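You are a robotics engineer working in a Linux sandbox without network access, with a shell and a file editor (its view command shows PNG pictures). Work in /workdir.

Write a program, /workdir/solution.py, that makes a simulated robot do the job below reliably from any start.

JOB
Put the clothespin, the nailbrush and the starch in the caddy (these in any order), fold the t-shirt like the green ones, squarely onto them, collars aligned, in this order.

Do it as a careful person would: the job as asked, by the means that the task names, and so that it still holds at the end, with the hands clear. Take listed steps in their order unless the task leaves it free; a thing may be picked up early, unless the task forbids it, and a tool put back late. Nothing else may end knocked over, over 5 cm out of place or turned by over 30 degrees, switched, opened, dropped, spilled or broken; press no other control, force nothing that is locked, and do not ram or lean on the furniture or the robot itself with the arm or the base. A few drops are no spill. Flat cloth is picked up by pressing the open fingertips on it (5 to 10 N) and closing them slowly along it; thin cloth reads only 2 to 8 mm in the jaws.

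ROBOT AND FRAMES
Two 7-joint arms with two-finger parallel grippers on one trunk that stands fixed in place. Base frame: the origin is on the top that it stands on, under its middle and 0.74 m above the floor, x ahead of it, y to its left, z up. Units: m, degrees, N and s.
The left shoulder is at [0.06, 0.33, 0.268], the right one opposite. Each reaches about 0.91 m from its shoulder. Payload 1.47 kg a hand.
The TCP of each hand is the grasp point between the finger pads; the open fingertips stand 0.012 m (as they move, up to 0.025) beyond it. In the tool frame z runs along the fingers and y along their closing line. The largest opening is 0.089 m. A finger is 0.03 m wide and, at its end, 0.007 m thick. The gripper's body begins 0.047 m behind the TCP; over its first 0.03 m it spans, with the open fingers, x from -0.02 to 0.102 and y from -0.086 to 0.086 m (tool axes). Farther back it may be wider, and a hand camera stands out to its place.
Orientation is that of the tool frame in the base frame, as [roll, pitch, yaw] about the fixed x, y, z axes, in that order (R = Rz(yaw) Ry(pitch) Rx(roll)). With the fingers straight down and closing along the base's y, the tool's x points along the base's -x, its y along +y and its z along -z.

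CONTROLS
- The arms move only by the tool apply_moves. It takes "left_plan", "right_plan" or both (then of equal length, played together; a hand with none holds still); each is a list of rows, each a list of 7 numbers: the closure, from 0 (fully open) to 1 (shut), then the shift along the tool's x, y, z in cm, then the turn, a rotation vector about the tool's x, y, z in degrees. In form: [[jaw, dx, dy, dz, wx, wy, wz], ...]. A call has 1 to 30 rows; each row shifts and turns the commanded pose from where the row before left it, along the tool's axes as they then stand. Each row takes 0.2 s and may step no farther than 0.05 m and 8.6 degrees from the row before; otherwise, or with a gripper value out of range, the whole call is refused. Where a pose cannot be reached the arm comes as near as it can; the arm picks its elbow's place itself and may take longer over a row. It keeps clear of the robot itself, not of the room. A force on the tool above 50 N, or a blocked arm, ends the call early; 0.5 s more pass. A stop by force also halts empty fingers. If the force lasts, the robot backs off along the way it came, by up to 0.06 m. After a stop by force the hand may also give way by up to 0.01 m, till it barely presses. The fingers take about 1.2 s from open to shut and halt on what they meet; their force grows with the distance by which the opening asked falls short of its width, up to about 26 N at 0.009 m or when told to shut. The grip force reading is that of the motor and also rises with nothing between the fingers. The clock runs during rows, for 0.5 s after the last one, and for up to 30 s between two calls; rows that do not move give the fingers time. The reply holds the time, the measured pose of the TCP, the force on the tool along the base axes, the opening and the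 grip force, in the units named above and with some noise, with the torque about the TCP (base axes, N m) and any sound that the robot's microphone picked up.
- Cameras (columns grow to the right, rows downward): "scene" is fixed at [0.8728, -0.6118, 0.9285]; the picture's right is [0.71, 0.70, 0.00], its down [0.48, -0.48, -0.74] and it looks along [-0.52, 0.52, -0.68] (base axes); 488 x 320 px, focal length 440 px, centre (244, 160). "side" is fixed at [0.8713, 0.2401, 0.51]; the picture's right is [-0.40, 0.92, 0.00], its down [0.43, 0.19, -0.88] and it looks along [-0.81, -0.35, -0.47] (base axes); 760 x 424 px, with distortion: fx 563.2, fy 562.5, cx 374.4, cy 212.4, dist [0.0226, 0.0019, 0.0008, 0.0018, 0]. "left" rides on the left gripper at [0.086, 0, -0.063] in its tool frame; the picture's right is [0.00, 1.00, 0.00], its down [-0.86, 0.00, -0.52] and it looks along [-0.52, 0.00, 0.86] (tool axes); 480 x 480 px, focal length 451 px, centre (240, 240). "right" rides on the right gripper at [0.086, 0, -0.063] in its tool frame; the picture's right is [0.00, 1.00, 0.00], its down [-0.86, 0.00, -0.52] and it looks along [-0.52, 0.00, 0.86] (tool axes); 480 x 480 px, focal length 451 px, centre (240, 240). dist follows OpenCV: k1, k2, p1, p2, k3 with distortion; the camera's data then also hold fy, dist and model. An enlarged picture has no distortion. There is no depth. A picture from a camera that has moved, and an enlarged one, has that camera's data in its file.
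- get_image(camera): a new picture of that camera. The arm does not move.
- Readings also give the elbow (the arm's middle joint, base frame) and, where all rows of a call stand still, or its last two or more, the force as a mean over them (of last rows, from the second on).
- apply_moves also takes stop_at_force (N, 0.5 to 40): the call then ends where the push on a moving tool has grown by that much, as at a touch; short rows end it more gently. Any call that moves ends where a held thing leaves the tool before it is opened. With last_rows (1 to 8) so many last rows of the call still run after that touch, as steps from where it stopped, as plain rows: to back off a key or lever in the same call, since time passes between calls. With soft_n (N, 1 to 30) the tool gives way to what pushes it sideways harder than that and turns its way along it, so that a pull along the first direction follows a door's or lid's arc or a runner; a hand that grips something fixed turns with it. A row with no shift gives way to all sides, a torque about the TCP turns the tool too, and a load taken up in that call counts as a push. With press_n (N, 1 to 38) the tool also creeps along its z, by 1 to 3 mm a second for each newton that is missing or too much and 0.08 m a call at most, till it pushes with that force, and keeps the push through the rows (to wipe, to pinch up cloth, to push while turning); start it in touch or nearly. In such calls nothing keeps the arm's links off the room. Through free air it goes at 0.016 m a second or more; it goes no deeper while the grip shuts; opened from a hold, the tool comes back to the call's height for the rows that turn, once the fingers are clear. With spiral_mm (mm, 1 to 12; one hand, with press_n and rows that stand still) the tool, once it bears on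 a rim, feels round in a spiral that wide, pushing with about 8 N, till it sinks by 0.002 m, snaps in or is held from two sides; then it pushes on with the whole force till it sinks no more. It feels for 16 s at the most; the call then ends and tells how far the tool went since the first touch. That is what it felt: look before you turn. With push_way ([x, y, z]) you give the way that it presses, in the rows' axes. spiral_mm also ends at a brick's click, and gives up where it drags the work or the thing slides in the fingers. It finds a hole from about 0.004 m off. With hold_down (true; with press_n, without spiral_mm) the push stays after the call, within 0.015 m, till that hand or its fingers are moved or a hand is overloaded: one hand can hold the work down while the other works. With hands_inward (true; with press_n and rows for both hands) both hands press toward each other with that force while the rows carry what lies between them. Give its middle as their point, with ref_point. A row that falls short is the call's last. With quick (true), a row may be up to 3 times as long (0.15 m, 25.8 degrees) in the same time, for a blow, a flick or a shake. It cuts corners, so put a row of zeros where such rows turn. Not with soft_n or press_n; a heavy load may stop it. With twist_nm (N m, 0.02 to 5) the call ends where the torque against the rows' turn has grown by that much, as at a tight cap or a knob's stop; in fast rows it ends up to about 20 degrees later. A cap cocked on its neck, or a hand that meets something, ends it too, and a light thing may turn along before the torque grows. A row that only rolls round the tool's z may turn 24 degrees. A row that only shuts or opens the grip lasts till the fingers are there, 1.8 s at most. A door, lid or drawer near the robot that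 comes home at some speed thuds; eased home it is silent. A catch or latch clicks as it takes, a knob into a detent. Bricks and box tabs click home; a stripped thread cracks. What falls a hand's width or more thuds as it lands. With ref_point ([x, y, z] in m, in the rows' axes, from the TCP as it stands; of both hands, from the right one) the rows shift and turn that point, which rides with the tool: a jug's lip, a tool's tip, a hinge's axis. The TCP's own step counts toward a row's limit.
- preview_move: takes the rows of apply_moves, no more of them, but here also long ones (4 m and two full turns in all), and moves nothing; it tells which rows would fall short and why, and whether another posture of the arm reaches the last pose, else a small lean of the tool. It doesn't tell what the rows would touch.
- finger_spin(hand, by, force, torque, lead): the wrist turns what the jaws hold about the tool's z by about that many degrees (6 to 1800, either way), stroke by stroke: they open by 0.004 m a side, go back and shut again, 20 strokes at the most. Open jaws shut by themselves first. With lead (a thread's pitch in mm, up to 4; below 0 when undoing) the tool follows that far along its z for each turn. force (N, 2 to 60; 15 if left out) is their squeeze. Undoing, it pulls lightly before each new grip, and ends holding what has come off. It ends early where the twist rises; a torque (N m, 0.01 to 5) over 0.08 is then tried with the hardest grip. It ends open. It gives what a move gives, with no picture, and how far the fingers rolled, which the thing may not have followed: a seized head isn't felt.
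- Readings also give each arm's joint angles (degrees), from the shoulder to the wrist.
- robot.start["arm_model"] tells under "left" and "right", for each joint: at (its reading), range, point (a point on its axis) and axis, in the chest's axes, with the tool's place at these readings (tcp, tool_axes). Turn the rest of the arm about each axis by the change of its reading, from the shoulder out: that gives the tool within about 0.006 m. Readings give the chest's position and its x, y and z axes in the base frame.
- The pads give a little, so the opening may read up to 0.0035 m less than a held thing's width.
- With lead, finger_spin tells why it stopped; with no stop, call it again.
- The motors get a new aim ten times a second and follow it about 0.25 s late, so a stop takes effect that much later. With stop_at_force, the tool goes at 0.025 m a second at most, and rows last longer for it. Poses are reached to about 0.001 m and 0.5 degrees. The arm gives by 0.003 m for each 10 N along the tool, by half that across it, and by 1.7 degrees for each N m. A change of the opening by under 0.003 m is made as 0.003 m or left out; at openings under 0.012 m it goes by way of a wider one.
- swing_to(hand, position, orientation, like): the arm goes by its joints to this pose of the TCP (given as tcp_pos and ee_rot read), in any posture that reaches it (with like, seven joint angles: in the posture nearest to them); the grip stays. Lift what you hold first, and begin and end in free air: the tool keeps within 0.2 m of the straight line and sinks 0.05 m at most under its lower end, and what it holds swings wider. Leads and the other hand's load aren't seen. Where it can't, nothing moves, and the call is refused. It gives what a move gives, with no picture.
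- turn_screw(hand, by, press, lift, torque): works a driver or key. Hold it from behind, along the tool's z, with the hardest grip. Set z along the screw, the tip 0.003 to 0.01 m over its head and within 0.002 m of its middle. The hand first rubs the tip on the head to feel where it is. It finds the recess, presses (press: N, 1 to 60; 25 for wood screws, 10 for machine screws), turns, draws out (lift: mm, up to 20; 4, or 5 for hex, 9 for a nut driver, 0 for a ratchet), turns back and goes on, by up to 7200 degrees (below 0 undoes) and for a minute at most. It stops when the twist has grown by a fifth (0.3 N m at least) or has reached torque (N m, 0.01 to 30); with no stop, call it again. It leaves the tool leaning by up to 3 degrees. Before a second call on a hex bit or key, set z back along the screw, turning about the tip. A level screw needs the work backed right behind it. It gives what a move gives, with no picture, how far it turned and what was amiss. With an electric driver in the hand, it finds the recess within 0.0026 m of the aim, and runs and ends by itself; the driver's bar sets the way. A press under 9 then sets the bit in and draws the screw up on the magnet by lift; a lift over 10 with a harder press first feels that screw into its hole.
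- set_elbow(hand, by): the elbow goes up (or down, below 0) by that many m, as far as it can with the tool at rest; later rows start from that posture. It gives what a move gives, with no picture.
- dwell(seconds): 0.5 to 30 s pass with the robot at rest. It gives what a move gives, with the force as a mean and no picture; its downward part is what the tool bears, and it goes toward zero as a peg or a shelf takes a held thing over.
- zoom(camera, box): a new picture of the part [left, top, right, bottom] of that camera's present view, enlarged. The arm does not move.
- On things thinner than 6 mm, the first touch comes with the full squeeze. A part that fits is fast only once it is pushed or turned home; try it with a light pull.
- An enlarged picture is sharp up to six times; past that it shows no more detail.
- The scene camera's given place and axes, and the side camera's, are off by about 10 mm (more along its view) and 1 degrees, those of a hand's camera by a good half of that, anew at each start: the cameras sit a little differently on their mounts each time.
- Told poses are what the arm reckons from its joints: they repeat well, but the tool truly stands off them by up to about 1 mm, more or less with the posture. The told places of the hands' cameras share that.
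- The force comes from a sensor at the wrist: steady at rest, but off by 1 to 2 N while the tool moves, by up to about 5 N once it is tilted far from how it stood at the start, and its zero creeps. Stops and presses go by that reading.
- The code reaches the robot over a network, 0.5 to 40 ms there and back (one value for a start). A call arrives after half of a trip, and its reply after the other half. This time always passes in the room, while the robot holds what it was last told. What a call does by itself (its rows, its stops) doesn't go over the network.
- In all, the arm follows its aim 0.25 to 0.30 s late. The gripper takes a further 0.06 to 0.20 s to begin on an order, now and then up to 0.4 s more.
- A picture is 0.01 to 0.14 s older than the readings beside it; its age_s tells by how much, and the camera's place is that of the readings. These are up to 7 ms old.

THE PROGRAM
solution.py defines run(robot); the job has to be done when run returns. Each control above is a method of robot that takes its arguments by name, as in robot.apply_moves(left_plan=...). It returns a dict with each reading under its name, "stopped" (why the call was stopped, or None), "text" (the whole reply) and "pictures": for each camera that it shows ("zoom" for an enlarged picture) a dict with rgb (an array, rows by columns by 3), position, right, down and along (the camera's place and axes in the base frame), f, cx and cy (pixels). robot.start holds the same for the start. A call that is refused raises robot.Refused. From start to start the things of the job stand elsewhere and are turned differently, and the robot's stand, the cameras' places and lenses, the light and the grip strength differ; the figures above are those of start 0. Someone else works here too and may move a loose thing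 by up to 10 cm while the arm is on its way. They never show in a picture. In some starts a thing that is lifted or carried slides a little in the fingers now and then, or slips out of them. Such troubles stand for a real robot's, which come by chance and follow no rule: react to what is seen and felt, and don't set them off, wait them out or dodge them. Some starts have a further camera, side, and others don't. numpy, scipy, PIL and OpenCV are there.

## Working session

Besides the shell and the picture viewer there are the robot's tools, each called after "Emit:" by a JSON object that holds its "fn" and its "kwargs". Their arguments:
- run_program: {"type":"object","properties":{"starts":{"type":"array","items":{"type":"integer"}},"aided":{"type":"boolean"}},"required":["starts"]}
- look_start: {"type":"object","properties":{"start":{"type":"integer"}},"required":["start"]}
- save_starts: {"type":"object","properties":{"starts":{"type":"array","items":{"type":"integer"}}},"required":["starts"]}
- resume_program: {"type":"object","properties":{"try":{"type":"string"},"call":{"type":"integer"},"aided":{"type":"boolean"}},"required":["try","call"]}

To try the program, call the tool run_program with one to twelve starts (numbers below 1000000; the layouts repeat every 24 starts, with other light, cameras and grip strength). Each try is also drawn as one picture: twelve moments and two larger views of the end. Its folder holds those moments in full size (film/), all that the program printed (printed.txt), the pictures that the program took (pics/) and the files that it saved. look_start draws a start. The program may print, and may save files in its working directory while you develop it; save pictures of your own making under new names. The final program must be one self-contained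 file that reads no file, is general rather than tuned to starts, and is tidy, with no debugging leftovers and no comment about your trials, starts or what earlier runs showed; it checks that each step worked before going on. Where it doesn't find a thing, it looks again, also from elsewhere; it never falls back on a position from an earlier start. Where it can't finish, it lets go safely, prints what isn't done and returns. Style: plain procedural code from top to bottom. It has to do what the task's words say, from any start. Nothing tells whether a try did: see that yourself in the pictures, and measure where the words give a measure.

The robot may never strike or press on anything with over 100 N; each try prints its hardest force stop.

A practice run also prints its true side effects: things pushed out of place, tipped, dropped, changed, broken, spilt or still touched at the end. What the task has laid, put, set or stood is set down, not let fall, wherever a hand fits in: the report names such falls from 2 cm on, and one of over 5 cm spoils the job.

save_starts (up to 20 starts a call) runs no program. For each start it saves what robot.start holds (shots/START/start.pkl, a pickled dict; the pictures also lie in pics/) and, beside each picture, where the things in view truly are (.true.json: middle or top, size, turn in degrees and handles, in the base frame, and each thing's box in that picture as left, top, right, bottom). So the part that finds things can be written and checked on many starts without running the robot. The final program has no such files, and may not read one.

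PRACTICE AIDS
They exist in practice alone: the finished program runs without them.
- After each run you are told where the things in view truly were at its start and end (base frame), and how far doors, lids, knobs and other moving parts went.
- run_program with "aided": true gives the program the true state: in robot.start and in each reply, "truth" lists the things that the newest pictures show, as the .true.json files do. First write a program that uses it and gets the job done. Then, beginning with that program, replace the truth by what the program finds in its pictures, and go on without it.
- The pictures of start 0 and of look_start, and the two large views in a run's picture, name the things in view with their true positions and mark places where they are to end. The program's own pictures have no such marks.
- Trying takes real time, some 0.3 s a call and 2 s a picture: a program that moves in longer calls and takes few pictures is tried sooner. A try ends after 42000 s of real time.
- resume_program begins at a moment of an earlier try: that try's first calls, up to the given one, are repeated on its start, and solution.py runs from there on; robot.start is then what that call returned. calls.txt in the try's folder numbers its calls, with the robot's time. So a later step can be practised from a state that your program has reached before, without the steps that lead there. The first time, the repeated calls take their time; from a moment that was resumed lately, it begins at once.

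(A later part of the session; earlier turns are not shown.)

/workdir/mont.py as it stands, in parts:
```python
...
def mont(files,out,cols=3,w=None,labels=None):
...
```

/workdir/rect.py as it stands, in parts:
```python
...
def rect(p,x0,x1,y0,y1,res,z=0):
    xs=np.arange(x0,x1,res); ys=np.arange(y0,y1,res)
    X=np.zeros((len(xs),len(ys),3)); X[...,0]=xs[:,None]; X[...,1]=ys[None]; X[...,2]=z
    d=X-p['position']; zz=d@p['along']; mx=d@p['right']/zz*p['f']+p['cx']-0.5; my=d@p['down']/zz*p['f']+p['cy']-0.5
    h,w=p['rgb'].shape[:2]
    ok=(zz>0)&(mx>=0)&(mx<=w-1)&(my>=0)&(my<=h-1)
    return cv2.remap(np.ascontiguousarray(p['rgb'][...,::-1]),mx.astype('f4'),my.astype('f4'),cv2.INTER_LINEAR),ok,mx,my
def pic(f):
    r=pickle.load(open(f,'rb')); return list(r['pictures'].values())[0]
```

Emit:
{"fn": "run_program", "kwargs": {"starts": [20,44,68,92,116,140,164,188,212,236,260,284], "aided": true}}

```text
start 20: the program ran to its end; ended at 22 s after 25 calls; force stops 0; side effects: none; picture: runs/006_start20/film.png
truly, at the start (base frame, m): clothespin middle [0.528, -0.174, 0.008], turned 64.0 degrees; line caddy top [0.285, -0.185, 0.004], turned 90.0 degrees; nailbrush middle [0.475, -0.047, 0.012], turned 86.0 degrees; starch middle [0.421, -0.247, 0.013], turned 115.0 degrees; yellow t-shirt middle [0.396, 0.157, 0.024], its own corners (two of the hem, then the upper outer ends) [[0.397, 0.126, 0.001], [0.413, 0.145, 0.001], [0.384, 0.21, 0.001], [0.471, 0.124, 0.007]], the middle of its top edge [0.337, 0.17, 0.01], 23% lying open; caddy middle [0.285, -0.185, 0.021], turned 90.0 degrees
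truly, at the end (base frame, m): clothespin middle [0.528, -0.174, 0.008], turned 64.0 degrees; line caddy top [0.285, -0.185, 0.004], turned 90.0 degrees; nailbrush middle [0.475, -0.047, 0.012], turned 86.0 degrees; starch middle [0.421, -0.247, 0.013], turned 115.0 degrees; yellow t-shirt middle [0.476, 0.138, 0.009], its own corners (two of the hem, then the upper outer ends) [[0.339, 0.077, 0.014], [0.286, 0.19, 0.002], [0.501, 0.34, 0.007], [0.562, 0.035, 0.001]], the middle of its top edge [0.447, 0.18, 0.006], 49% lying open; caddy middle [0.285, -0.185, 0.021], turned 90.0 degrees

start 44: the program ran to its end; ended at 28 s after 27 calls; force stops 0; side effects: none; picture: runs/006_start44/film.png
truly, at the start (base frame, m): clothespin middle [0.528, -0.174, 0.008], turned 64.0 degrees; line caddy top [0.285, -0.185, 0.004], turned 90.0 degrees; nailbrush middle [0.475, -0.047, 0.012], turned 86.0 degrees; starch middle [0.421, -0.247, 0.013], turned 115.0 degrees; yellow t-shirt middle [0.396, 0.157, 0.024], its own corners (two of the hem, then the upper outer ends) [[0.397, 0.126, 0.001], [0.413, 0.145, 0.001], [0.384, 0.21, 0.001], [0.471, 0.124, 0.007]], the middle of its top edge [0.337, 0.17, 0.01], 23% lying open; caddy middle [0.285, -0.185, 0.021], turned 90.0 degrees
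truly, at the end (base frame, m): clothespin middle [0.528, -0.174, 0.008], turned 64.0 degrees; line caddy top [0.285, -0.185, 0.004], turned 90.0 degrees; nailbrush middle [0.474, -0.048, 0.012], turned 88.0 degrees; starch middle [0.421, -0.247, 0.013], turned 115.0 degrees; yellow t-shirt middle [0.466, 0.131, 0.009], its own corners (two of the hem, then the upper outer ends) [[0.334, 0.084, 0.012], [0.289, 0.184, 0.002], [0.47, 0.311, 0.013], [0.498, -0.037, 0.007]], the middle of its top edge [0.446, 0.177, 0.015], 54% lying open; caddy middle [0.285, -0.185, 0.021], turned 90.0 degrees

start 68: the program ran to its end; ended at 26 s after 27 calls; force stops 0; side effects: none; picture: runs/006_start68/film.png
truly, at the start (base frame, m): clothespin middle [0.528, -0.174, 0.008], turned 64.0 degrees; line caddy top [0.285, -0.185, 0.004], turned 90.0 degrees; nailbrush middle [0.475, -0.047, 0.012], turned 86.0 degrees; starch middle [0.421, -0.247, 0.013], turned 115.0 degrees; yellow t-shirt middle [0.396, 0.157, 0.024], its own corners (two of the hem, then the upper outer ends) [[0.397, 0.126, 0.001], [0.413, 0.145, 0.001], [0.384, 0.21, 0.001], [0.471, 0.124, 0.007]], the middle of its top edge [0.337, 0.17, 0.01], 23% lying open; caddy middle [0.285, -0.185, 0.021], turned 90.0 degrees
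truly, at the end (base frame, m): clothespin middle [0.528, -0.174, 0.008], turned 64.0 degrees; line caddy top [0.285, -0.185, 0.004], turned 90.0 degrees; nailbrush middle [0.475, -0.047, 0.012], turned 85.0 degrees; starch middle [0.421, -0.247, 0.013], turned 115.0 degrees; yellow t-shirt middle [0.486, 0.136, 0.007], its own corners (two of the hem, then the upper outer ends) [[0.35, -0.01, 0.017], [0.284, 0.191, 0.002], [0.484, 0.324, 0.02], [0.53, -0.059, 0.001]], the middle of its top edge [0.459, 0.182, 0.006], 61% lying open; caddy middle [0.285, -0.185, 0.021], turned 90.0 degrees

start 92: the program ran to its end; ended at 27 s after 26 calls; force stops 0; side effects: none; picture: runs/006_start92/film.png
truly, at the start (base frame, m): clothespin middle [0.528, -0.174, 0.008], turned 64.0 degrees; line caddy top [0.285, -0.185, 0.004], turned 90.0 degrees; nailbrush middle [0.475, -0.047, 0.012], turned 86.0 degrees; starch middle [0.421, -0.247, 0.013], turned 115.0 degrees; yellow t-shirt middle [0.396, 0.157, 0.024], its own corners (two of the hem, then the upper outer ends) [[0.397, 0.126, 0.001], [0.413, 0.145, 0.001], [0.384, 0.21, 0.001], [0.471, 0.124, 0.007]], the middle of its top edge [0.337, 0.17, 0.01], 23% lying open; caddy middle [0.285, -0.185, 0.021], turned 90.0 degrees
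truly, at the end (base frame, m): clothespin middle [0.528, -0.174, 0.008], turned 64.0 degrees; line caddy top [0.285, -0.185, 0.004], turned 90.0 degrees; nailbrush middle [0.476, -0.047, 0.012], turned 85.0 degrees; starch middle [0.421, -0.247, 0.013], turned 115.0 degrees; yellow t-shirt middle [0.47, 0.132, 0.008], its own corners (two of the hem, then the upper outer ends) [[0.329, 0.046, 0.022], [0.314, 0.27, 0.004], [0.493, 0.315, 0.001], [0.562, 0.045, 0.001]], the middle of its top edge [0.398, 0.127, 0.006], 51% lying open; caddy middle [0.285, -0.185, 0.021], turned 90.0 degrees

start 116: the program ran to its end; ended at 29 s after 26 calls; force stops 0; side effects: none; picture: runs/006_start116/film.png
truly, at the start (base frame, m): clothespin middle [0.528, -0.174, 0.008], turned 64.0 degrees; line caddy top [0.285, -0.185, 0.004], turned 90.0 degrees; nailbrush middle [0.475, -0.047, 0.012], turned 86.0 degrees; starch middle [0.421, -0.247, 0.013], turned 115.0 degrees; yellow t-shirt middle [0.396, 0.157, 0.024], its own corners (two of the hem, then the upper outer ends) [[0.397, 0.126, 0.001], [0.413, 0.145, 0.001], [0.384, 0.21, 0.001], [0.471, 0.124, 0.007]], the middle of its top edge [0.337, 0.17, 0.01], 23% lying open; caddy middle [0.285, -0.185, 0.021], turned 90.0 degrees
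truly, at the end (base frame, m): clothespin middle [0.528, -0.174, 0.008], turned 64.0 degrees; line caddy top [0.285, -0.185, 0.004], turned 90.0 degrees; nailbrush middle [0.475, -0.047, 0.012], turned 86.0 degrees; starch middle [0.421, -0.247, 0.013], turned 115.0 degrees; yellow t-shirt middle [0.434, 0.129, 0.009], its own corners (two of the hem, then the upper outer ends) [[0.423, 0.191, 0.002], [0.395, 0.258, 0.002], [0.222, 0.186, 0.008], [0.569, 0.078, 0.001]], the middle of its top edge [0.334, -0.009, 0.007], 53% lying open; caddy middle [0.285, -0.185, 0.021], turned 90.0 degrees

start 140: the program ran to its end; ended at 29 s after 27 calls; force stops 0; side effects: none; picture: runs/006_start140/film.png
truly, at the start (base frame, m): clothespin middle [0.528, -0.174, 0.008], turned 64.0 degrees; line caddy top [0.285, -0.185, 0.004], turned 90.0 degrees; nailbrush middle [0.475, -0.047, 0.012], turned 86.0 degrees; starch middle [0.421, -0.247, 0.013], turned 115.0 degrees; yellow t-shirt middle [0.396, 0.157, 0.024], its own corners (two of the hem, then the upper outer ends) [[0.397, 0.126, 0.001], [0.413, 0.145, 0.001], [0.384, 0.21, 0.001], [0.471, 0.124, 0.007]], the middle of its top edge [0.337, 0.17, 0.01], 23% lying open; caddy middle [0.285, -0.185, 0.021], turned 90.0 degrees
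truly, at the end (base frame, m): clothespin middle [0.528, -0.174, 0.008], turned 64.0 degrees; line caddy top [0.285, -0.185, 0.004], turned 90.0 degrees; nailbrush middle [0.475, -0.047, 0.012], turned 86.0 degrees; starch middle [0.421, -0.247, 0.013], turned 115.0 degrees; yellow t-shirt middle [0.46, 0.147, 0.009], its own corners (two of the hem, then the upper outer ends) [[0.306, -0.033, 0.003], [0.268, 0.231, 0.002], [0.479, 0.295, 0.029], [0.561, -0.021, 0.001]], the middle of its top edge [0.487, 0.187, 0.021], 67% lying open; caddy middle [0.285, -0.185, 0.021], turned 90.0 degrees

start 164: the program ran to its end; ended at 34 s after 33 calls; force stops 0; side effects: none; picture: runs/006_start164/film.png
truly, at the start (base frame, m): clothespin middle [0.528, -0.174, 0.008], turned 64.0 degrees; line caddy top [0.285, -0.185, 0.004], turned 90.0 degrees; nailbrush middle [0.475, -0.047, 0.012], turned 86.0 degrees; starch middle [0.421, -0.247, 0.013], turned 115.0 degrees; yellow t-shirt middle [0.396, 0.157, 0.024], its own corners (two of the hem, then the upper outer ends) [[0.397, 0.126, 0.001], [0.413, 0.145, 0.001], [0.384, 0.21, 0.001], [0.471, 0.124, 0.007]], the middle of its top edge [0.337, 0.17, 0.01], 23% lying open; caddy middle [0.285, -0.185, 0.021], turned 90.0 degrees
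truly, at the end (base frame, m): clothespin middle [0.528, -0.174, 0.008], turned 64.0 degrees; line caddy top [0.285, -0.185, 0.004], turned 90.0 degrees; nailbrush middle [0.475, -0.047, 0.012], turned 86.0 degrees; starch middle [0.421, -0.247, 0.013], turned 115.0 degrees; yellow t-shirt middle [0.468, 0.136, 0.007], its own corners (two of the hem, then the upper outer ends) [[0.305, 0.336, 0.002], [0.249, 0.036, 0.004], [0.546, -0.04, 0.007], [0.527, 0.348, 0.001]], the middle of its top edge [0.489, 0.094, 0.002], 69% lying open; caddy middle [0.285, -0.185, 0.021], turned 90.0 degrees

start 188: the program ran to its end; ended at 55 s after 45 calls; force stops 0; side effects: none; picture: runs/006_start188/film.png
truly, at the start (base frame, m): clothespin middle [0.528, -0.174, 0.008], turned 64.0 degrees; line caddy top [0.285, -0.185, 0.004], turned 90.0 degrees; nailbrush middle [0.475, -0.047, 0.012], turned 86.0 degrees; starch middle [0.421, -0.247, 0.013], turned 115.0 degrees; yellow t-shirt middle [0.396, 0.157, 0.024], its own corners (two of the hem, then the upper outer ends) [[0.397, 0.126, 0.001], [0.413, 0.145, 0.001], [0.384, 0.21, 0.001], [0.471, 0.124, 0.007]], the middle of its top edge [0.337, 0.17, 0.01], 23% lying open; caddy middle [0.285, -0.185, 0.021], turned 90.0 degrees
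truly, at the end (base frame, m): clothespin middle [0.528, -0.174, 0.008], turned 64.0 degrees; line caddy top [0.285, -0.185, 0.004], turned 90.0 degrees; nailbrush middle [0.475, -0.047, 0.012], turned 86.0 degrees; starch middle [0.421, -0.247, 0.013], turned 115.0 degrees; yellow t-shirt middle [0.458, 0.114, 0.011], its own corners (two of the hem, then the upper outer ends) [[0.258, 0.173, 0.002], [0.349, 0.008, 0.002], [0.502, -0.05, 0.008], [0.454, 0.307, 0.001]], the middle of its top edge [0.483, 0.146, 0.002], 57% lying open; caddy middle [0.285, -0.185, 0.021], turned 90.0 degrees

start 212: the program ran to its end; ended at 52 s after 45 calls; force stops 0; side effects: none; picture: runs/006_start212/film.png
truly, at the start (base frame, m): clothespin middle [0.528, -0.174, 0.008], turned 64.0 degrees; line caddy top [0.285, -0.185, 0.004], turned 90.0 degrees; nailbrush middle [0.475, -0.047, 0.012], turned 86.0 degrees; starch middle [0.421, -0.247, 0.013], turned 115.0 degrees; yellow t-shirt middle [0.396, 0.157, 0.024], its own corners (two of the hem, then the upper outer ends) [[0.397, 0.126, 0.001], [0.413, 0.145, 0.001], [0.384, 0.21, 0.001], [0.471, 0.124, 0.007]], the middle of its top edge [0.337, 0.17, 0.01], 23% lying open; caddy middle [0.285, -0.185, 0.021], turned 90.0 degrees
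truly, at the end (base frame, m): clothespin middle [0.528, -0.174, 0.008], turned 64.0 degrees; line caddy top [0.285, -0.185, 0.004], turned 90.0 degrees; nailbrush middle [0.475, -0.047, 0.012], turned 86.0 degrees; starch middle [0.421, -0.247, 0.013], turned 115.0 degrees; yellow t-shirt middle [0.461, 0.179, 0.006], its own corners (two of the hem, then the upper outer ends) [[0.55, -0.079, 0.002], [0.401, 0.149, 0.002], [0.547, 0.316, 0.001], [0.258, 0.064, 0.012]], the middle of its top edge [0.344, 0.306, 0.002], 68% lying open; caddy middle [0.285, -0.185, 0.021], turned 90.0 degrees

start 236: the program ran to its end; ended at 58 s after 47 calls; force stops 0; side effects: none; picture: runs/006_start236/film.png
truly, at the start (base frame, m): clothespin middle [0.528, -0.174, 0.008], turned 64.0 degrees; line caddy top [0.285, -0.185, 0.004], turned 90.0 degrees; nailbrush middle [0.475, -0.047, 0.012], turned 86.0 degrees; starch middle [0.421, -0.247, 0.013], turned 115.0 degrees; yellow t-shirt middle [0.396, 0.157, 0.024], its own corners (two of the hem, then the upper outer ends) [[0.397, 0.126, 0.001], [0.413, 0.145, 0.001], [0.384, 0.21, 0.001], [0.471, 0.124, 0.007]], the middle of its top edge [0.337, 0.17, 0.01], 23% lying open; caddy middle [0.285, -0.185, 0.021], turned 90.0 degrees
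truly, at the end (base frame, m): clothespin middle [0.528, -0.174, 0.008], turned 64.0 degrees; line caddy top [0.285, -0.185, 0.004], turned 90.0 degrees; nailbrush middle [0.475, -0.047, 0.012], turned 86.0 degrees; starch middle [0.421, -0.247, 0.013], turned 115.0 degrees; yellow t-shirt middle [0.341, -0.05, 0.022], its own corners (two of the hem, then the upper outer ends) [[0.514, -0.112, 0.012], [0.375, -0.083, 0.001], [0.153, -0.127, 0.003], [0.251, -0.024, 0.042]], the middle of its top edge [0.228, 0.006, 0.002], 31% lying open; caddy middle [0.285, -0.185, 0.021], turned 90.0 degrees

start 260: the program ran to its end; ended at 57 s after 45 calls; force stops 0; side effects: none; picture: runs/006_start260/film.png
truly, at the start (base frame, m): clothespin middle [0.528, -0.174, 0.008], turned 64.0 degrees; line caddy top [0.285, -0.185, 0.004], turned 90.0 degrees; nailbrush middle [0.475, -0.047, 0.012], turned 86.0 degrees; starch middle [0.421, -0.247, 0.013], turned 115.0 degrees; yellow t-shirt middle [0.396, 0.157, 0.024], its own corners (two of the hem, then the upper outer ends) [[0.397, 0.126, 0.001], [0.413, 0.145, 0.001], [0.384, 0.21, 0.001], [0.471, 0.124, 0.007]], the middle of its top edge [0.337, 0.17, 0.01], 23% lying open; caddy middle [0.285, -0.185, 0.021], turned 90.0 degrees
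truly, at the end (base frame, m): clothespin middle [0.528, -0.174, 0.008], turned 64.0 degrees; line caddy top [0.285, -0.185, 0.004], turned 90.0 degrees; nailbrush middle [0.475, -0.047, 0.012], turned 86.0 degrees; starch middle [0.421, -0.247, 0.013], turned 115.0 degrees; yellow t-shirt middle [0.404, 0.083, 0.017], its own corners (two of the hem, then the upper outer ends) [[0.399, 0.08, 0.05], [0.535, 0.164, 0.014], [0.364, 0.044, 0.02], [0.247, 0.08, 0.003]], the middle of its top edge [0.356, 0.031, 0.002], 45% lying open; caddy middle [0.285, -0.185, 0.021], turned 90.0 degrees

start 284: the program ran to its end; ended at 50 s after 46 calls; force stops 0; side effects: none; picture: runs/006_start284/film.png
truly, at the start (base frame, m): clothespin middle [0.528, -0.175, 0.008], turned 64.0 degrees; line caddy top [0.285, -0.185, 0.004], turned 90.0 degrees; nailbrush middle [0.475, -0.047, 0.012], turned 86.0 degrees; starch middle [0.421, -0.247, 0.013], turned 115.0 degrees; yellow t-shirt middle [0.396, 0.157, 0.024], its own corners (two of the hem, then the upper outer ends) [[0.397, 0.126, 0.001], [0.413, 0.145, 0.001], [0.384, 0.21, 0.001], [0.471, 0.123, 0.007]], the middle of its top edge [0.337, 0.17, 0.01], 23% lying open; caddy middle [0.285, -0.185, 0.021], turned 90.0 degrees
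truly, at the end (base frame, m): clothespin middle [0.528, -0.175, 0.008], turned 64.0 degrees; line caddy top [0.285, -0.185, 0.004], turned 90.0 degrees; nailbrush middle [0.478, -0.048, 0.012], turned 82.0 degrees; starch middle [0.421, -0.247, 0.013], turned 115.0 degrees; yellow t-shirt middle [0.492, 0.113, 0.011], its own corners (two of the hem, then the upper outer ends) [[0.55, -0.078, 0.002], [0.38, 0.111, 0.001], [0.557, 0.33, 0.017], [0.415, -0.083, 0.005]], the middle of its top edge [0.378, 0.173, 0.002], 47% lying open; caddy middle [0.285, -0.185, 0.021], turned 90.0 degrees
```

```bash
cd /workdir; ls; cat lib2.py; ls runs/006_start20 runs/006_start164
```

```text
kin.py
lib0.py
lib1.py
lib2.py
mock0.py
mont.py
pics
rect.py
runs
shots
solution.py
start0
tab.py
view
import time, pickle, os
import numpy as np, cv2
from scipy.spatial.transform import Rotation as Rot

HANDS=("left","right")
SH={"left":np.array([0.06,0.33]),"right":np.array([0.06,-0.33])}
S={'jaw':{'left':0,'right':0}}
DOWN=Rot.from_euler('xyz',[180,0,180],degrees=True)
def log(*a):
    with open('log.txt','a') as f: print(*a,file=f)
def startno(): return int(os.getcwd().split('start')[-1].split('_')[0])
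def turn(s):
    return Rot.from_rotvec([s[5],-s[4],0],degrees=True)*Rot.from_euler('z',s[3],degrees=True)*DOWN
def azim(h,p):
    d=np.array(p[:2])-SH[h]; return np.degrees(np.arctan2(d[1],d[0]))
def note(r):
    S['r']=r
    return r
def now(h):
    r=S['r']; p=np.array(r[h+'_tcp_pos'],float); R=Rot.from_euler('xyz',r[h+'_ee_rot'],degrees=True)
    z=R.apply([0,0,1]); n=np.hypot(z[0],z[1]); l=z[:2]/max(n,1e-9)*np.degrees(np.arctan2(n,-z[2]))
    y=(Rot.from_rotvec([l[1],-l[0],0],degrees=True).inv()*R*DOWN.inv()).as_rotvec(degrees=True)[2]
    j7=r[h+'_joint angles'][6]
    y+=360*np.round((azim(h,p)+180+(j7 if h=='left' else -j7)-y)/360)
    return np.array([*p,y,*l,S['jaw'][h]])
def P(h,p,yaw,jaw,lean=(0,0)):
    a=azim(h,p); return np.array([*p,a+(yaw-a)%360,*lean,jaw],float)
def eye(h,c,yaw,lean=None,jaw=0):
    if lean is None: lean=-31*np.array([np.cos(np.radians(yaw)),np.sin(np.radians(yaw))])
    s=P(h,c,yaw,jaw,lean); return P(h,np.array(c)-turn(s).apply([0.086,0,-0.063]),yaw,jaw,lean)
def arm(h,s):
    z=turn(s).apply([0,0,1]); sh=np.r_[SH[h],0.268]
    f=s[:3]-0.247*z-sh; u=f-(f@z)*z; w=f-0.076*u/np.linalg.norm(u)
    D=np.linalg.norm(w); e=np.arctan2(w[2],np.hypot(*w[:2]))
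    return np.round([D,0.2977*np.cos(e+np.arccos(np.clip((0.2977**2+D*D-0.351**2)/(2*0.2977*D),-1,1))),s[3]-azim(h,s)],3)
def rows_for(s,states):
    rows=[]
    for t in states:
        R=turn(s); Q=turn(t)
        d=R.inv().apply(t[:3]-s[:3])*100; w=(R.inv()*Q).as_rotvec(degrees=True)
        rows.append([float(np.clip(t[6],0,1)),*map(float,d),*map(float,w)]); s=t
    return rows
def rep(tag,r,hs,t):
    log(tag,'t',r['time_s'],'real',round(time.time()-t),*[(h[0],now(h).round(3).tolist(),r[h+'_ft_force'],r[h+'_opening'],r[h+'_gripper_force'],'el',r[h+'_elbow'][0]) for h in hs],r['stopped'] or '',[l for l in r['text'].split('\n') if 'short' in l or 'sound' in l or 'hear' in l] or '')
def play(robot,*legs,tag='go',**kw):
    """legs: dicts hand->state, optional step, n"""
    hs=[h for h in HANDS if any(h in l for l in legs)]
    cur={h:now(h) for h in hs}; path={h:[] for h in hs}; f=3 if kw.get('quick') else 1
    for l in legs:
        n=l.get('n',1)
        for h in hs:
            d=l.get(h,cur[h])-cur[h]
            n=max(n,int(np.ceil(np.linalg.norm(d[:3])/l.get('step',0.047*f))),int(np.ceil((abs(d[3])+np.linalg.norm(d[4:6]))/(8.2*f))))
        for h in hs:
            b=l.get(h,cur[h])
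            path[h]+=[np.r_[(cur[h]+(b-cur[h])*k/n)[:6],b[6]] for k in range(1,n+1)]; cur[h]=b
    N=len(path[hs[0]]); base={h:now(h) for h in hs}
    for a in range(0,N,30):
        t=time.time()
        r=note(robot.apply_moves(**{h+'_plan':rows_for(base[h],path[h][a:a+30]) for h in hs},**kw))
        for h in hs: base[h]=path[h][a:a+30][-1]; S['jaw'][h]=base[h][6]
        rep(f'{tag}({N})',r,hs,t)
        if r['stopped'] or 'short by' in r['text']: break
    return r
def raw(robot,tag='raw',**kw):
    t=time.time()
    r=note(robot.apply_moves(**kw)); hs=[h for h in HANDS if h+'_plan' in kw]
    for h in hs: S['jaw'][h]=kw[h+'_plan'][-1][0]
    rep(tag,r,hs,t)
    return r
def W(s,**kw):
    s=s.copy()
    for k,v in kw.items(): s[['x','y','z','yaw','lx','ly','jaw'].index(k)]=v
    return s
def thing(r,name):
    for t in r.get('truth') or []:
        if t['name']==name: return t
def shirt(r): return thing(r,'yellow t-shirt')
def shot(robot,cam,name,box=None):
    r=robot.zoom(camera=cam,box=box) if box else robot.get_image(camera=cam)
    S['n']=S.get('n',0)+1
    pickle.dump(dict(r,state={k:v for k,v in S['r'].items() if k not in('pictures','truth')}),open(f"{S['n']:02d}_{name}_{cam}.pkl",'wb'))
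    t=shirt(r)
    if t and not box: log('shot',name,cam,t['own_corners'],t['neck'],t['lies_open'],t['top_z'])
    return r
def zoom_at(robot,cam,name,c,half):
    p=robot.start['pictures'].get(cam)
    if p is None: return
    d=np.array(c)-p['position']; z=d@p['along']; u=d@p['right']/z*p['f']+p['cx']; v=d@p['down']/z*p['f']+p['cy']; k=half/z*p['f']
    H,Wd=p['rgb'].shape[:2]
    box=[int(max(0,u-k)),int(max(0,v-k)),int(min(Wd,u+k)),int(min(H,v+k))]
    if box[2]-box[0]>20 and box[3]-box[1]>20:
        try: return shot(robot,cam,name,box)
        except robot.Refused as e: log('refused',e)
def quad(robot,cam,name):
    shot(robot,cam,name)
    for i,b in enumerate(([0,0,240,240],[240,0,480,240],[0,240,240,480],[240,240,480,480],[120,120,360,360])): shot(robot,cam,f'{name}q{i}',b)
runs/006_start164:
01_start_scene.pkl
02_pinch_left.pkl
03_hang_scene.pkl
04_hang_right.pkl
05_hang_scene.pkl
06_hang_side.pkl
07_tail_scene.pkl
08_tail_right.pkl
09_pinch_right.pkl
10_held_scene.pkl
11_held_scene.pkl
12_held_side.pkl
13_held_left.pkl
14_held_right.pkl
15_flat_left.pkl
16_flatq0_left.pkl
17_flatq1_left.pkl
18_flatq2_left.pkl
19_flatq3_left.pkl
20_flatq4_left.pkl
21_flat_scene.pkl
22_flat_side.pkl
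calls.txt
film
film.png
log.txt
pics
printed.txt
solution.py

runs/006_start20:
01_start_scene.pkl
02_pinch_left.pkl
03_pinch_right.pkl
04_held_scene.pkl
05_held_scene.pkl
06_held_side.pkl
07_held_left.pkl
08_held_right.pkl
09_flat_left.pkl
10_flatq0_left.pkl
11_flatq1_left.pkl
12_flatq2_left.pkl
13_flatq3_left.pkl
14_flatq4_left.pkl
15_flat_scene.pkl
16_flat_side.pkl
calls.txt
film
film.png
log.txt
pics
printed.txt
solution.py
```

```bash
cd /workdir; diff <(cat lib2.py) solution.py | sed 's/^> //' | head -220; cat mont.py rect.py
```

```text
97a98,175
J=0.62
def press_close(robot,hs,force,rows=1):
    raw(robot,'press',**{h+'_plan':[[J,0,0,0,0,0,0]]*4+[[j,0,0,0,0,0,0] for j in np.linspace(J,1,rows+1)[1:]] for h in hs},press_n=force)
def truth(robot,name):
    for cam in ('scene','side','left','right'):
        t=shirt(shot(robot,cam,name))
        if t: return t
def both_views(robot,name,c,half):
    zoom_at(robot,'scene',name,c,half); zoom_at(robot,'side',name,c,half)
def stretch_and_lay(robot,d0,d1):
    c=0.13
    yl=now('left')[3]; yr=now('right')[3]
    play(robot,dict(left=W(now('left'),z=max(0.2,now('left')[2])),right=W(now('right'),z=max(0.2,now('right')[2]))),
      dict(left=P('left',[0.42,c+d0/2,0.48],np.clip(yl,60,300),1),right=P('right',[0.42,c-d0/2,0.48],np.clip(yr,70,330),1)),tag='lift')
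    d=d0
    while d<d1:
        r=S['r']; f=(r['right_ft_force'][1]-r['left_ft_force'][1])/2
        log('span',round(d,3),'force',f)
        if f>1.3: break
        d+=0.035
        play(robot,dict(left=W(now('left'),y=c+d/2),right=W(now('right'),y=c-d/2)),tag='stretch')
    truth(robot,'held'); both_views(robot,'held',[0.42,c,0.25],0.36); shot(robot,'left','held'); shot(robot,'right','held')
    d-=0.015
    L,R=W(now('left'),y=c+d/2),W(now('right'),y=c-d/2)
    play(robot,dict(left=W(L,x=0.18,z=0.46,lx=-45),right=W(R,x=0.18,z=0.46,lx=-30)),dict(n=2),
         dict(left=W(L,x=0.3,z=0.22,lx=-25),right=W(R,x=0.3,z=0.22,lx=-20)),
         dict(left=W(L,x=0.45,z=0.09),right=W(R,x=0.45,z=0.09)),dict(left=W(L,x=0.55,z=0.035),right=W(R,x=0.55,z=0.035)),tag='lay')
    L,R=now('left'),now('right')
    play(robot,dict(left=W(L,jaw=0.5),right=W(R,jaw=0.5)),dict(left=W(L,jaw=0.5,z=0.12),right=W(R,jaw=0.5,z=0.12)),tag='release')
    play(robot,dict(left=eye('left',[0.33,c,0.58],270),right=P('right',[0.42,-0.25,0.3],R[3],0)),quick=True,tag='look')
    quad(robot,'left','flat'); both_views(robot,'flat',[0.35,c,0],0.36)
def run(robot):
    note(robot.start); k=(startno()-20)//24%12
    t=truth(robot,'start'); c=np.array(t['centre'][:2]); u=np.array(t['own_corners'][3][:2])-c; u/=np.linalg.norm(u); v=np.array([-u[1],u[0]]); a=np.degrees(np.arctan2(u[1],u[0]))
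    def at(uv,z): return [*(c+uv[0]*u+uv[1]*v),z]
    if k<6:
        ru,lu,lz,force,ry=[((0.078,-0.066),(-0.08,0.045),0.055,5,90),((0.078,-0.066),(-0.08,0.045),0.055,2,135),((0.078,-0.066),(-0.08,0.045),0.045,0,45),
                   ((0.078,-0.066),(-0.02,0.088),0.05,4,90),((0.078,-0.066),(0.052,0.055),0.05,4,90),((0.074,-0.03),(-0.092,0.04),0.05,4,90)][k]
        R=P('right',at(ru,0.036),a+ry,J); L=P('left',at(lu,lz),a+(270 if k in(3,4) else 225),J)
        play(robot,dict(left=W(P('left',[0.36,0.35,0.3],L[3],J)),right=W(R,z=0.2,y=R[1]-0.1)),dict(left=W(L,z=0.16,y=L[1]+0.04),right=W(R,z=0.16)),quick=True)
        if k==4:
            play(robot,dict(left=W(L,z=0.16,y=L[1]+0.08),right=R)); press_close(robot,['right'],6)
            play(robot,dict(right=W(R,y=R[1]-0.04,z=0.05,jaw=1,ly=25)),dict(left=W(L,z=0.12)),dict(left=L)); press_close(robot,['left'],force)
        else:
            play(robot,dict(left=L,right=R))
            if force in(5,4): press_close(robot,HANDS,force)
            else:
                press_close(robot,['right'],6)
                if force: press_close(robot,['left'],force)
                else: play(robot,dict(left=W(L,jaw=1)),tag='close')
        shot(robot,'left','pinch'); shot(robot,'right','pinch')
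        stretch_and_lay(robot,0.22,0.55)
    else:
        uv,z,ly=[((0.078,-0.066),0.036,90),((0.078,-0.066),0.036,135),((-0.108,0.045),0.04,90),((0.0,-0.095),0.07,180),((0.076,0.027),0.04,90),((0.0,0.085),0.04,180)][k-6]
        L=P('left',at(uv,z),a+ly,J)
        Rl=eye('right',[0.36,-0.36,0.33],90,(0,45))
        play(robot,dict(left=W(L,z=0.16),right=Rl),quick=True)
        play(robot,dict(left=L)); press_close(robot,['left'],6 if k!=9 else 2)
        shot(robot,'left','pinch')
        play(robot,dict(left=W(L,z=0.2,jaw=1)),dict(left=P('left',[0.4,0.13,0.66],L[3],1,(30,-20))),dict(n=3),tag='hang')
        t=truth(robot,'hang'); shot(robot,'right','hang'); both_views(robot,'hang',[0.4,0.13,0.33],0.38)
        C=np.array(t['own_corners']); i=C[:,2].argmin()
        top=now('left'); zt=top[2]-C[i,2]
        play(robot,dict(left=W(top,y=0.17,z=zt-0.02,lx=15,ly=-10)),dict(left=W(top,y=0.33,z=zt-0.16,lx=0,ly=0),right=eye('right',[0.4,0.0,0.33],90,(0,-10),J)),tag='tail')
        t=truth(robot,'tail'); shot(robot,'right','tail'); q=np.array(t['own_corners'][i]); w=now('left')[:2]-q[:2]; w/=np.linalg.norm(w)
        R=P('right',[*(q[:2]+0.012*w),0.033],90 if k%2 else 180,J)
        play(robot,dict(right=W(R,z=0.1)),dict(right=R)); press_close(robot,['right'],6); shot(robot,'right','pinch')
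        if k>6:
            L=now('left')
            play(robot,dict(left=W(L,jaw=0.3),right=W(R,z=0.1,jaw=1)),dict(right=P('right',[0.4,0.13,0.66],R[3],1,(35,45)),left=eye('left',[0.4,0.58,0.33],270,(0,-45))),dict(n=3),tag='hang2')
            t=truth(robot,'hang2'); shot(robot,'left','hang2'); both_views(robot,'hang2',[0.4,0.13,0.33],0.38)
            C=np.array(t['own_corners']); i=C[:,2].argmin()
            top=now('right'); zt=top[2]-C[i,2]
            play(robot,dict(right=W(top,y=0.1,z=zt-0.02,lx=25,ly=30)),dict(right=W(top,y=-0.04,z=zt-0.16,lx=0,ly=0),left=eye('left',[0.4,0.3,0.33],270,(0,10),J)),tag='tail2')
            t=truth(robot,'tail2'); shot(robot,'left','tail2'); q=np.array(t['own_corners'][i]); w=now('right')[:2]-q[:2]; w/=np.linalg.norm(w)
            L=P('left',[*(q[:2]+0.012*w),0.033],270 if k%2 else 180,J)
            play(robot,dict(left=W(L,z=0.1)),dict(left=L)); press_close(robot,['left'],6); shot(robot,'left','pinch')
        stretch_and_lay(robot,min(0.45,zt-0.08),zt+0.02)
import sys, cv2, numpy as np
def mont(files,out,cols=3,w=None,labels=None):
    ims=[cv2.imread(f) if isinstance(f,str) else f for f in files]
    if w: ims=[cv2.resize(i,(w,int(i.shape[0]*w/i.shape[1])),interpolation=cv2.INTER_AREA if w<i.shape[1] else cv2.INTER_CUBIC) for i in ims]
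    H=max(i.shape[0] for i in ims); W=max(i.shape[1] for i in ims)
    rows=(len(ims)+cols-1)//cols
    M=np.zeros((rows*H,cols*W,3),np.uint8)
    for k,i in enumerate(ims):
        i=i.copy()
        t=labels[k] if labels else (files[k][-40:] if isinstance(files[k],str) else str(k))
        cv2.putText(i,t,(3,13),0,0.42,(0,0,0),3);cv2.putText(i,t,(3,13),0,0.42,(255,255,255),1)
        r,c=divmod(k,cols); M[r*H:r*H+i.shape[0],c*W:c*W+i.shape[1]]=i
    cv2.imwrite(out,M)
if __name__=='__main__':
    out=sys.argv[1]; cols=int(sys.argv[2]); w=int(sys.argv[3])
    mont(sys.argv[4:],out,cols,w or None)
import numpy as np,cv2,pickle
def rect(p,x0,x1,y0,y1,res,z=0):
    xs=np.arange(x0,x1,res); ys=np.arange(y0,y1,res)
    X=np.zeros((len(xs),len(ys),3)); X[...,0]=xs[:,None]; X[...,1]=ys[None]; X[...,2]=z
    d=X-p['position']; zz=d@p['along']; mx=d@p['right']/zz*p['f']+p['cx']-0.5; my=d@p['down']/zz*p['f']+p['cy']-0.5
    h,w=p['rgb'].shape[:2]
    ok=(zz>0)&(mx>=0)&(mx<=w-1)&(my>=0)&(my<=h-1)
    return cv2.remap(np.ascontiguousarray(p['rgb'][...,::-1]),mx.astype('f4'),my.astype('f4'),cv2.INTER_LINEAR),ok,mx,my
def pic(f):
    r=pickle.load(open(f,'rb')); return list(r['pictures'].values())[0]
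```

```bash
cd /workdir; cat > /tmp/a.py <<'E'
import glob,sys; sys.path.insert(0,'/workdir')
from rect import *; from mont import mont
ims=[];lab=[]
for k in range(12):
    d=f'runs/006_start{20+24*k}'
    p=pic(glob.glob(d+'/*_flat_left.pkl')[0])
    im,ok,_,_=rect(p,0.05,0.65,-0.17,0.43,0.00135); im[~ok]=0
    ims.append(im);lab.append(f'k{k}')
mont(ims,'view/b6_flat.png',4,None,lab)
E
python3 /tmp/a.py
```

```text
(no output)
```

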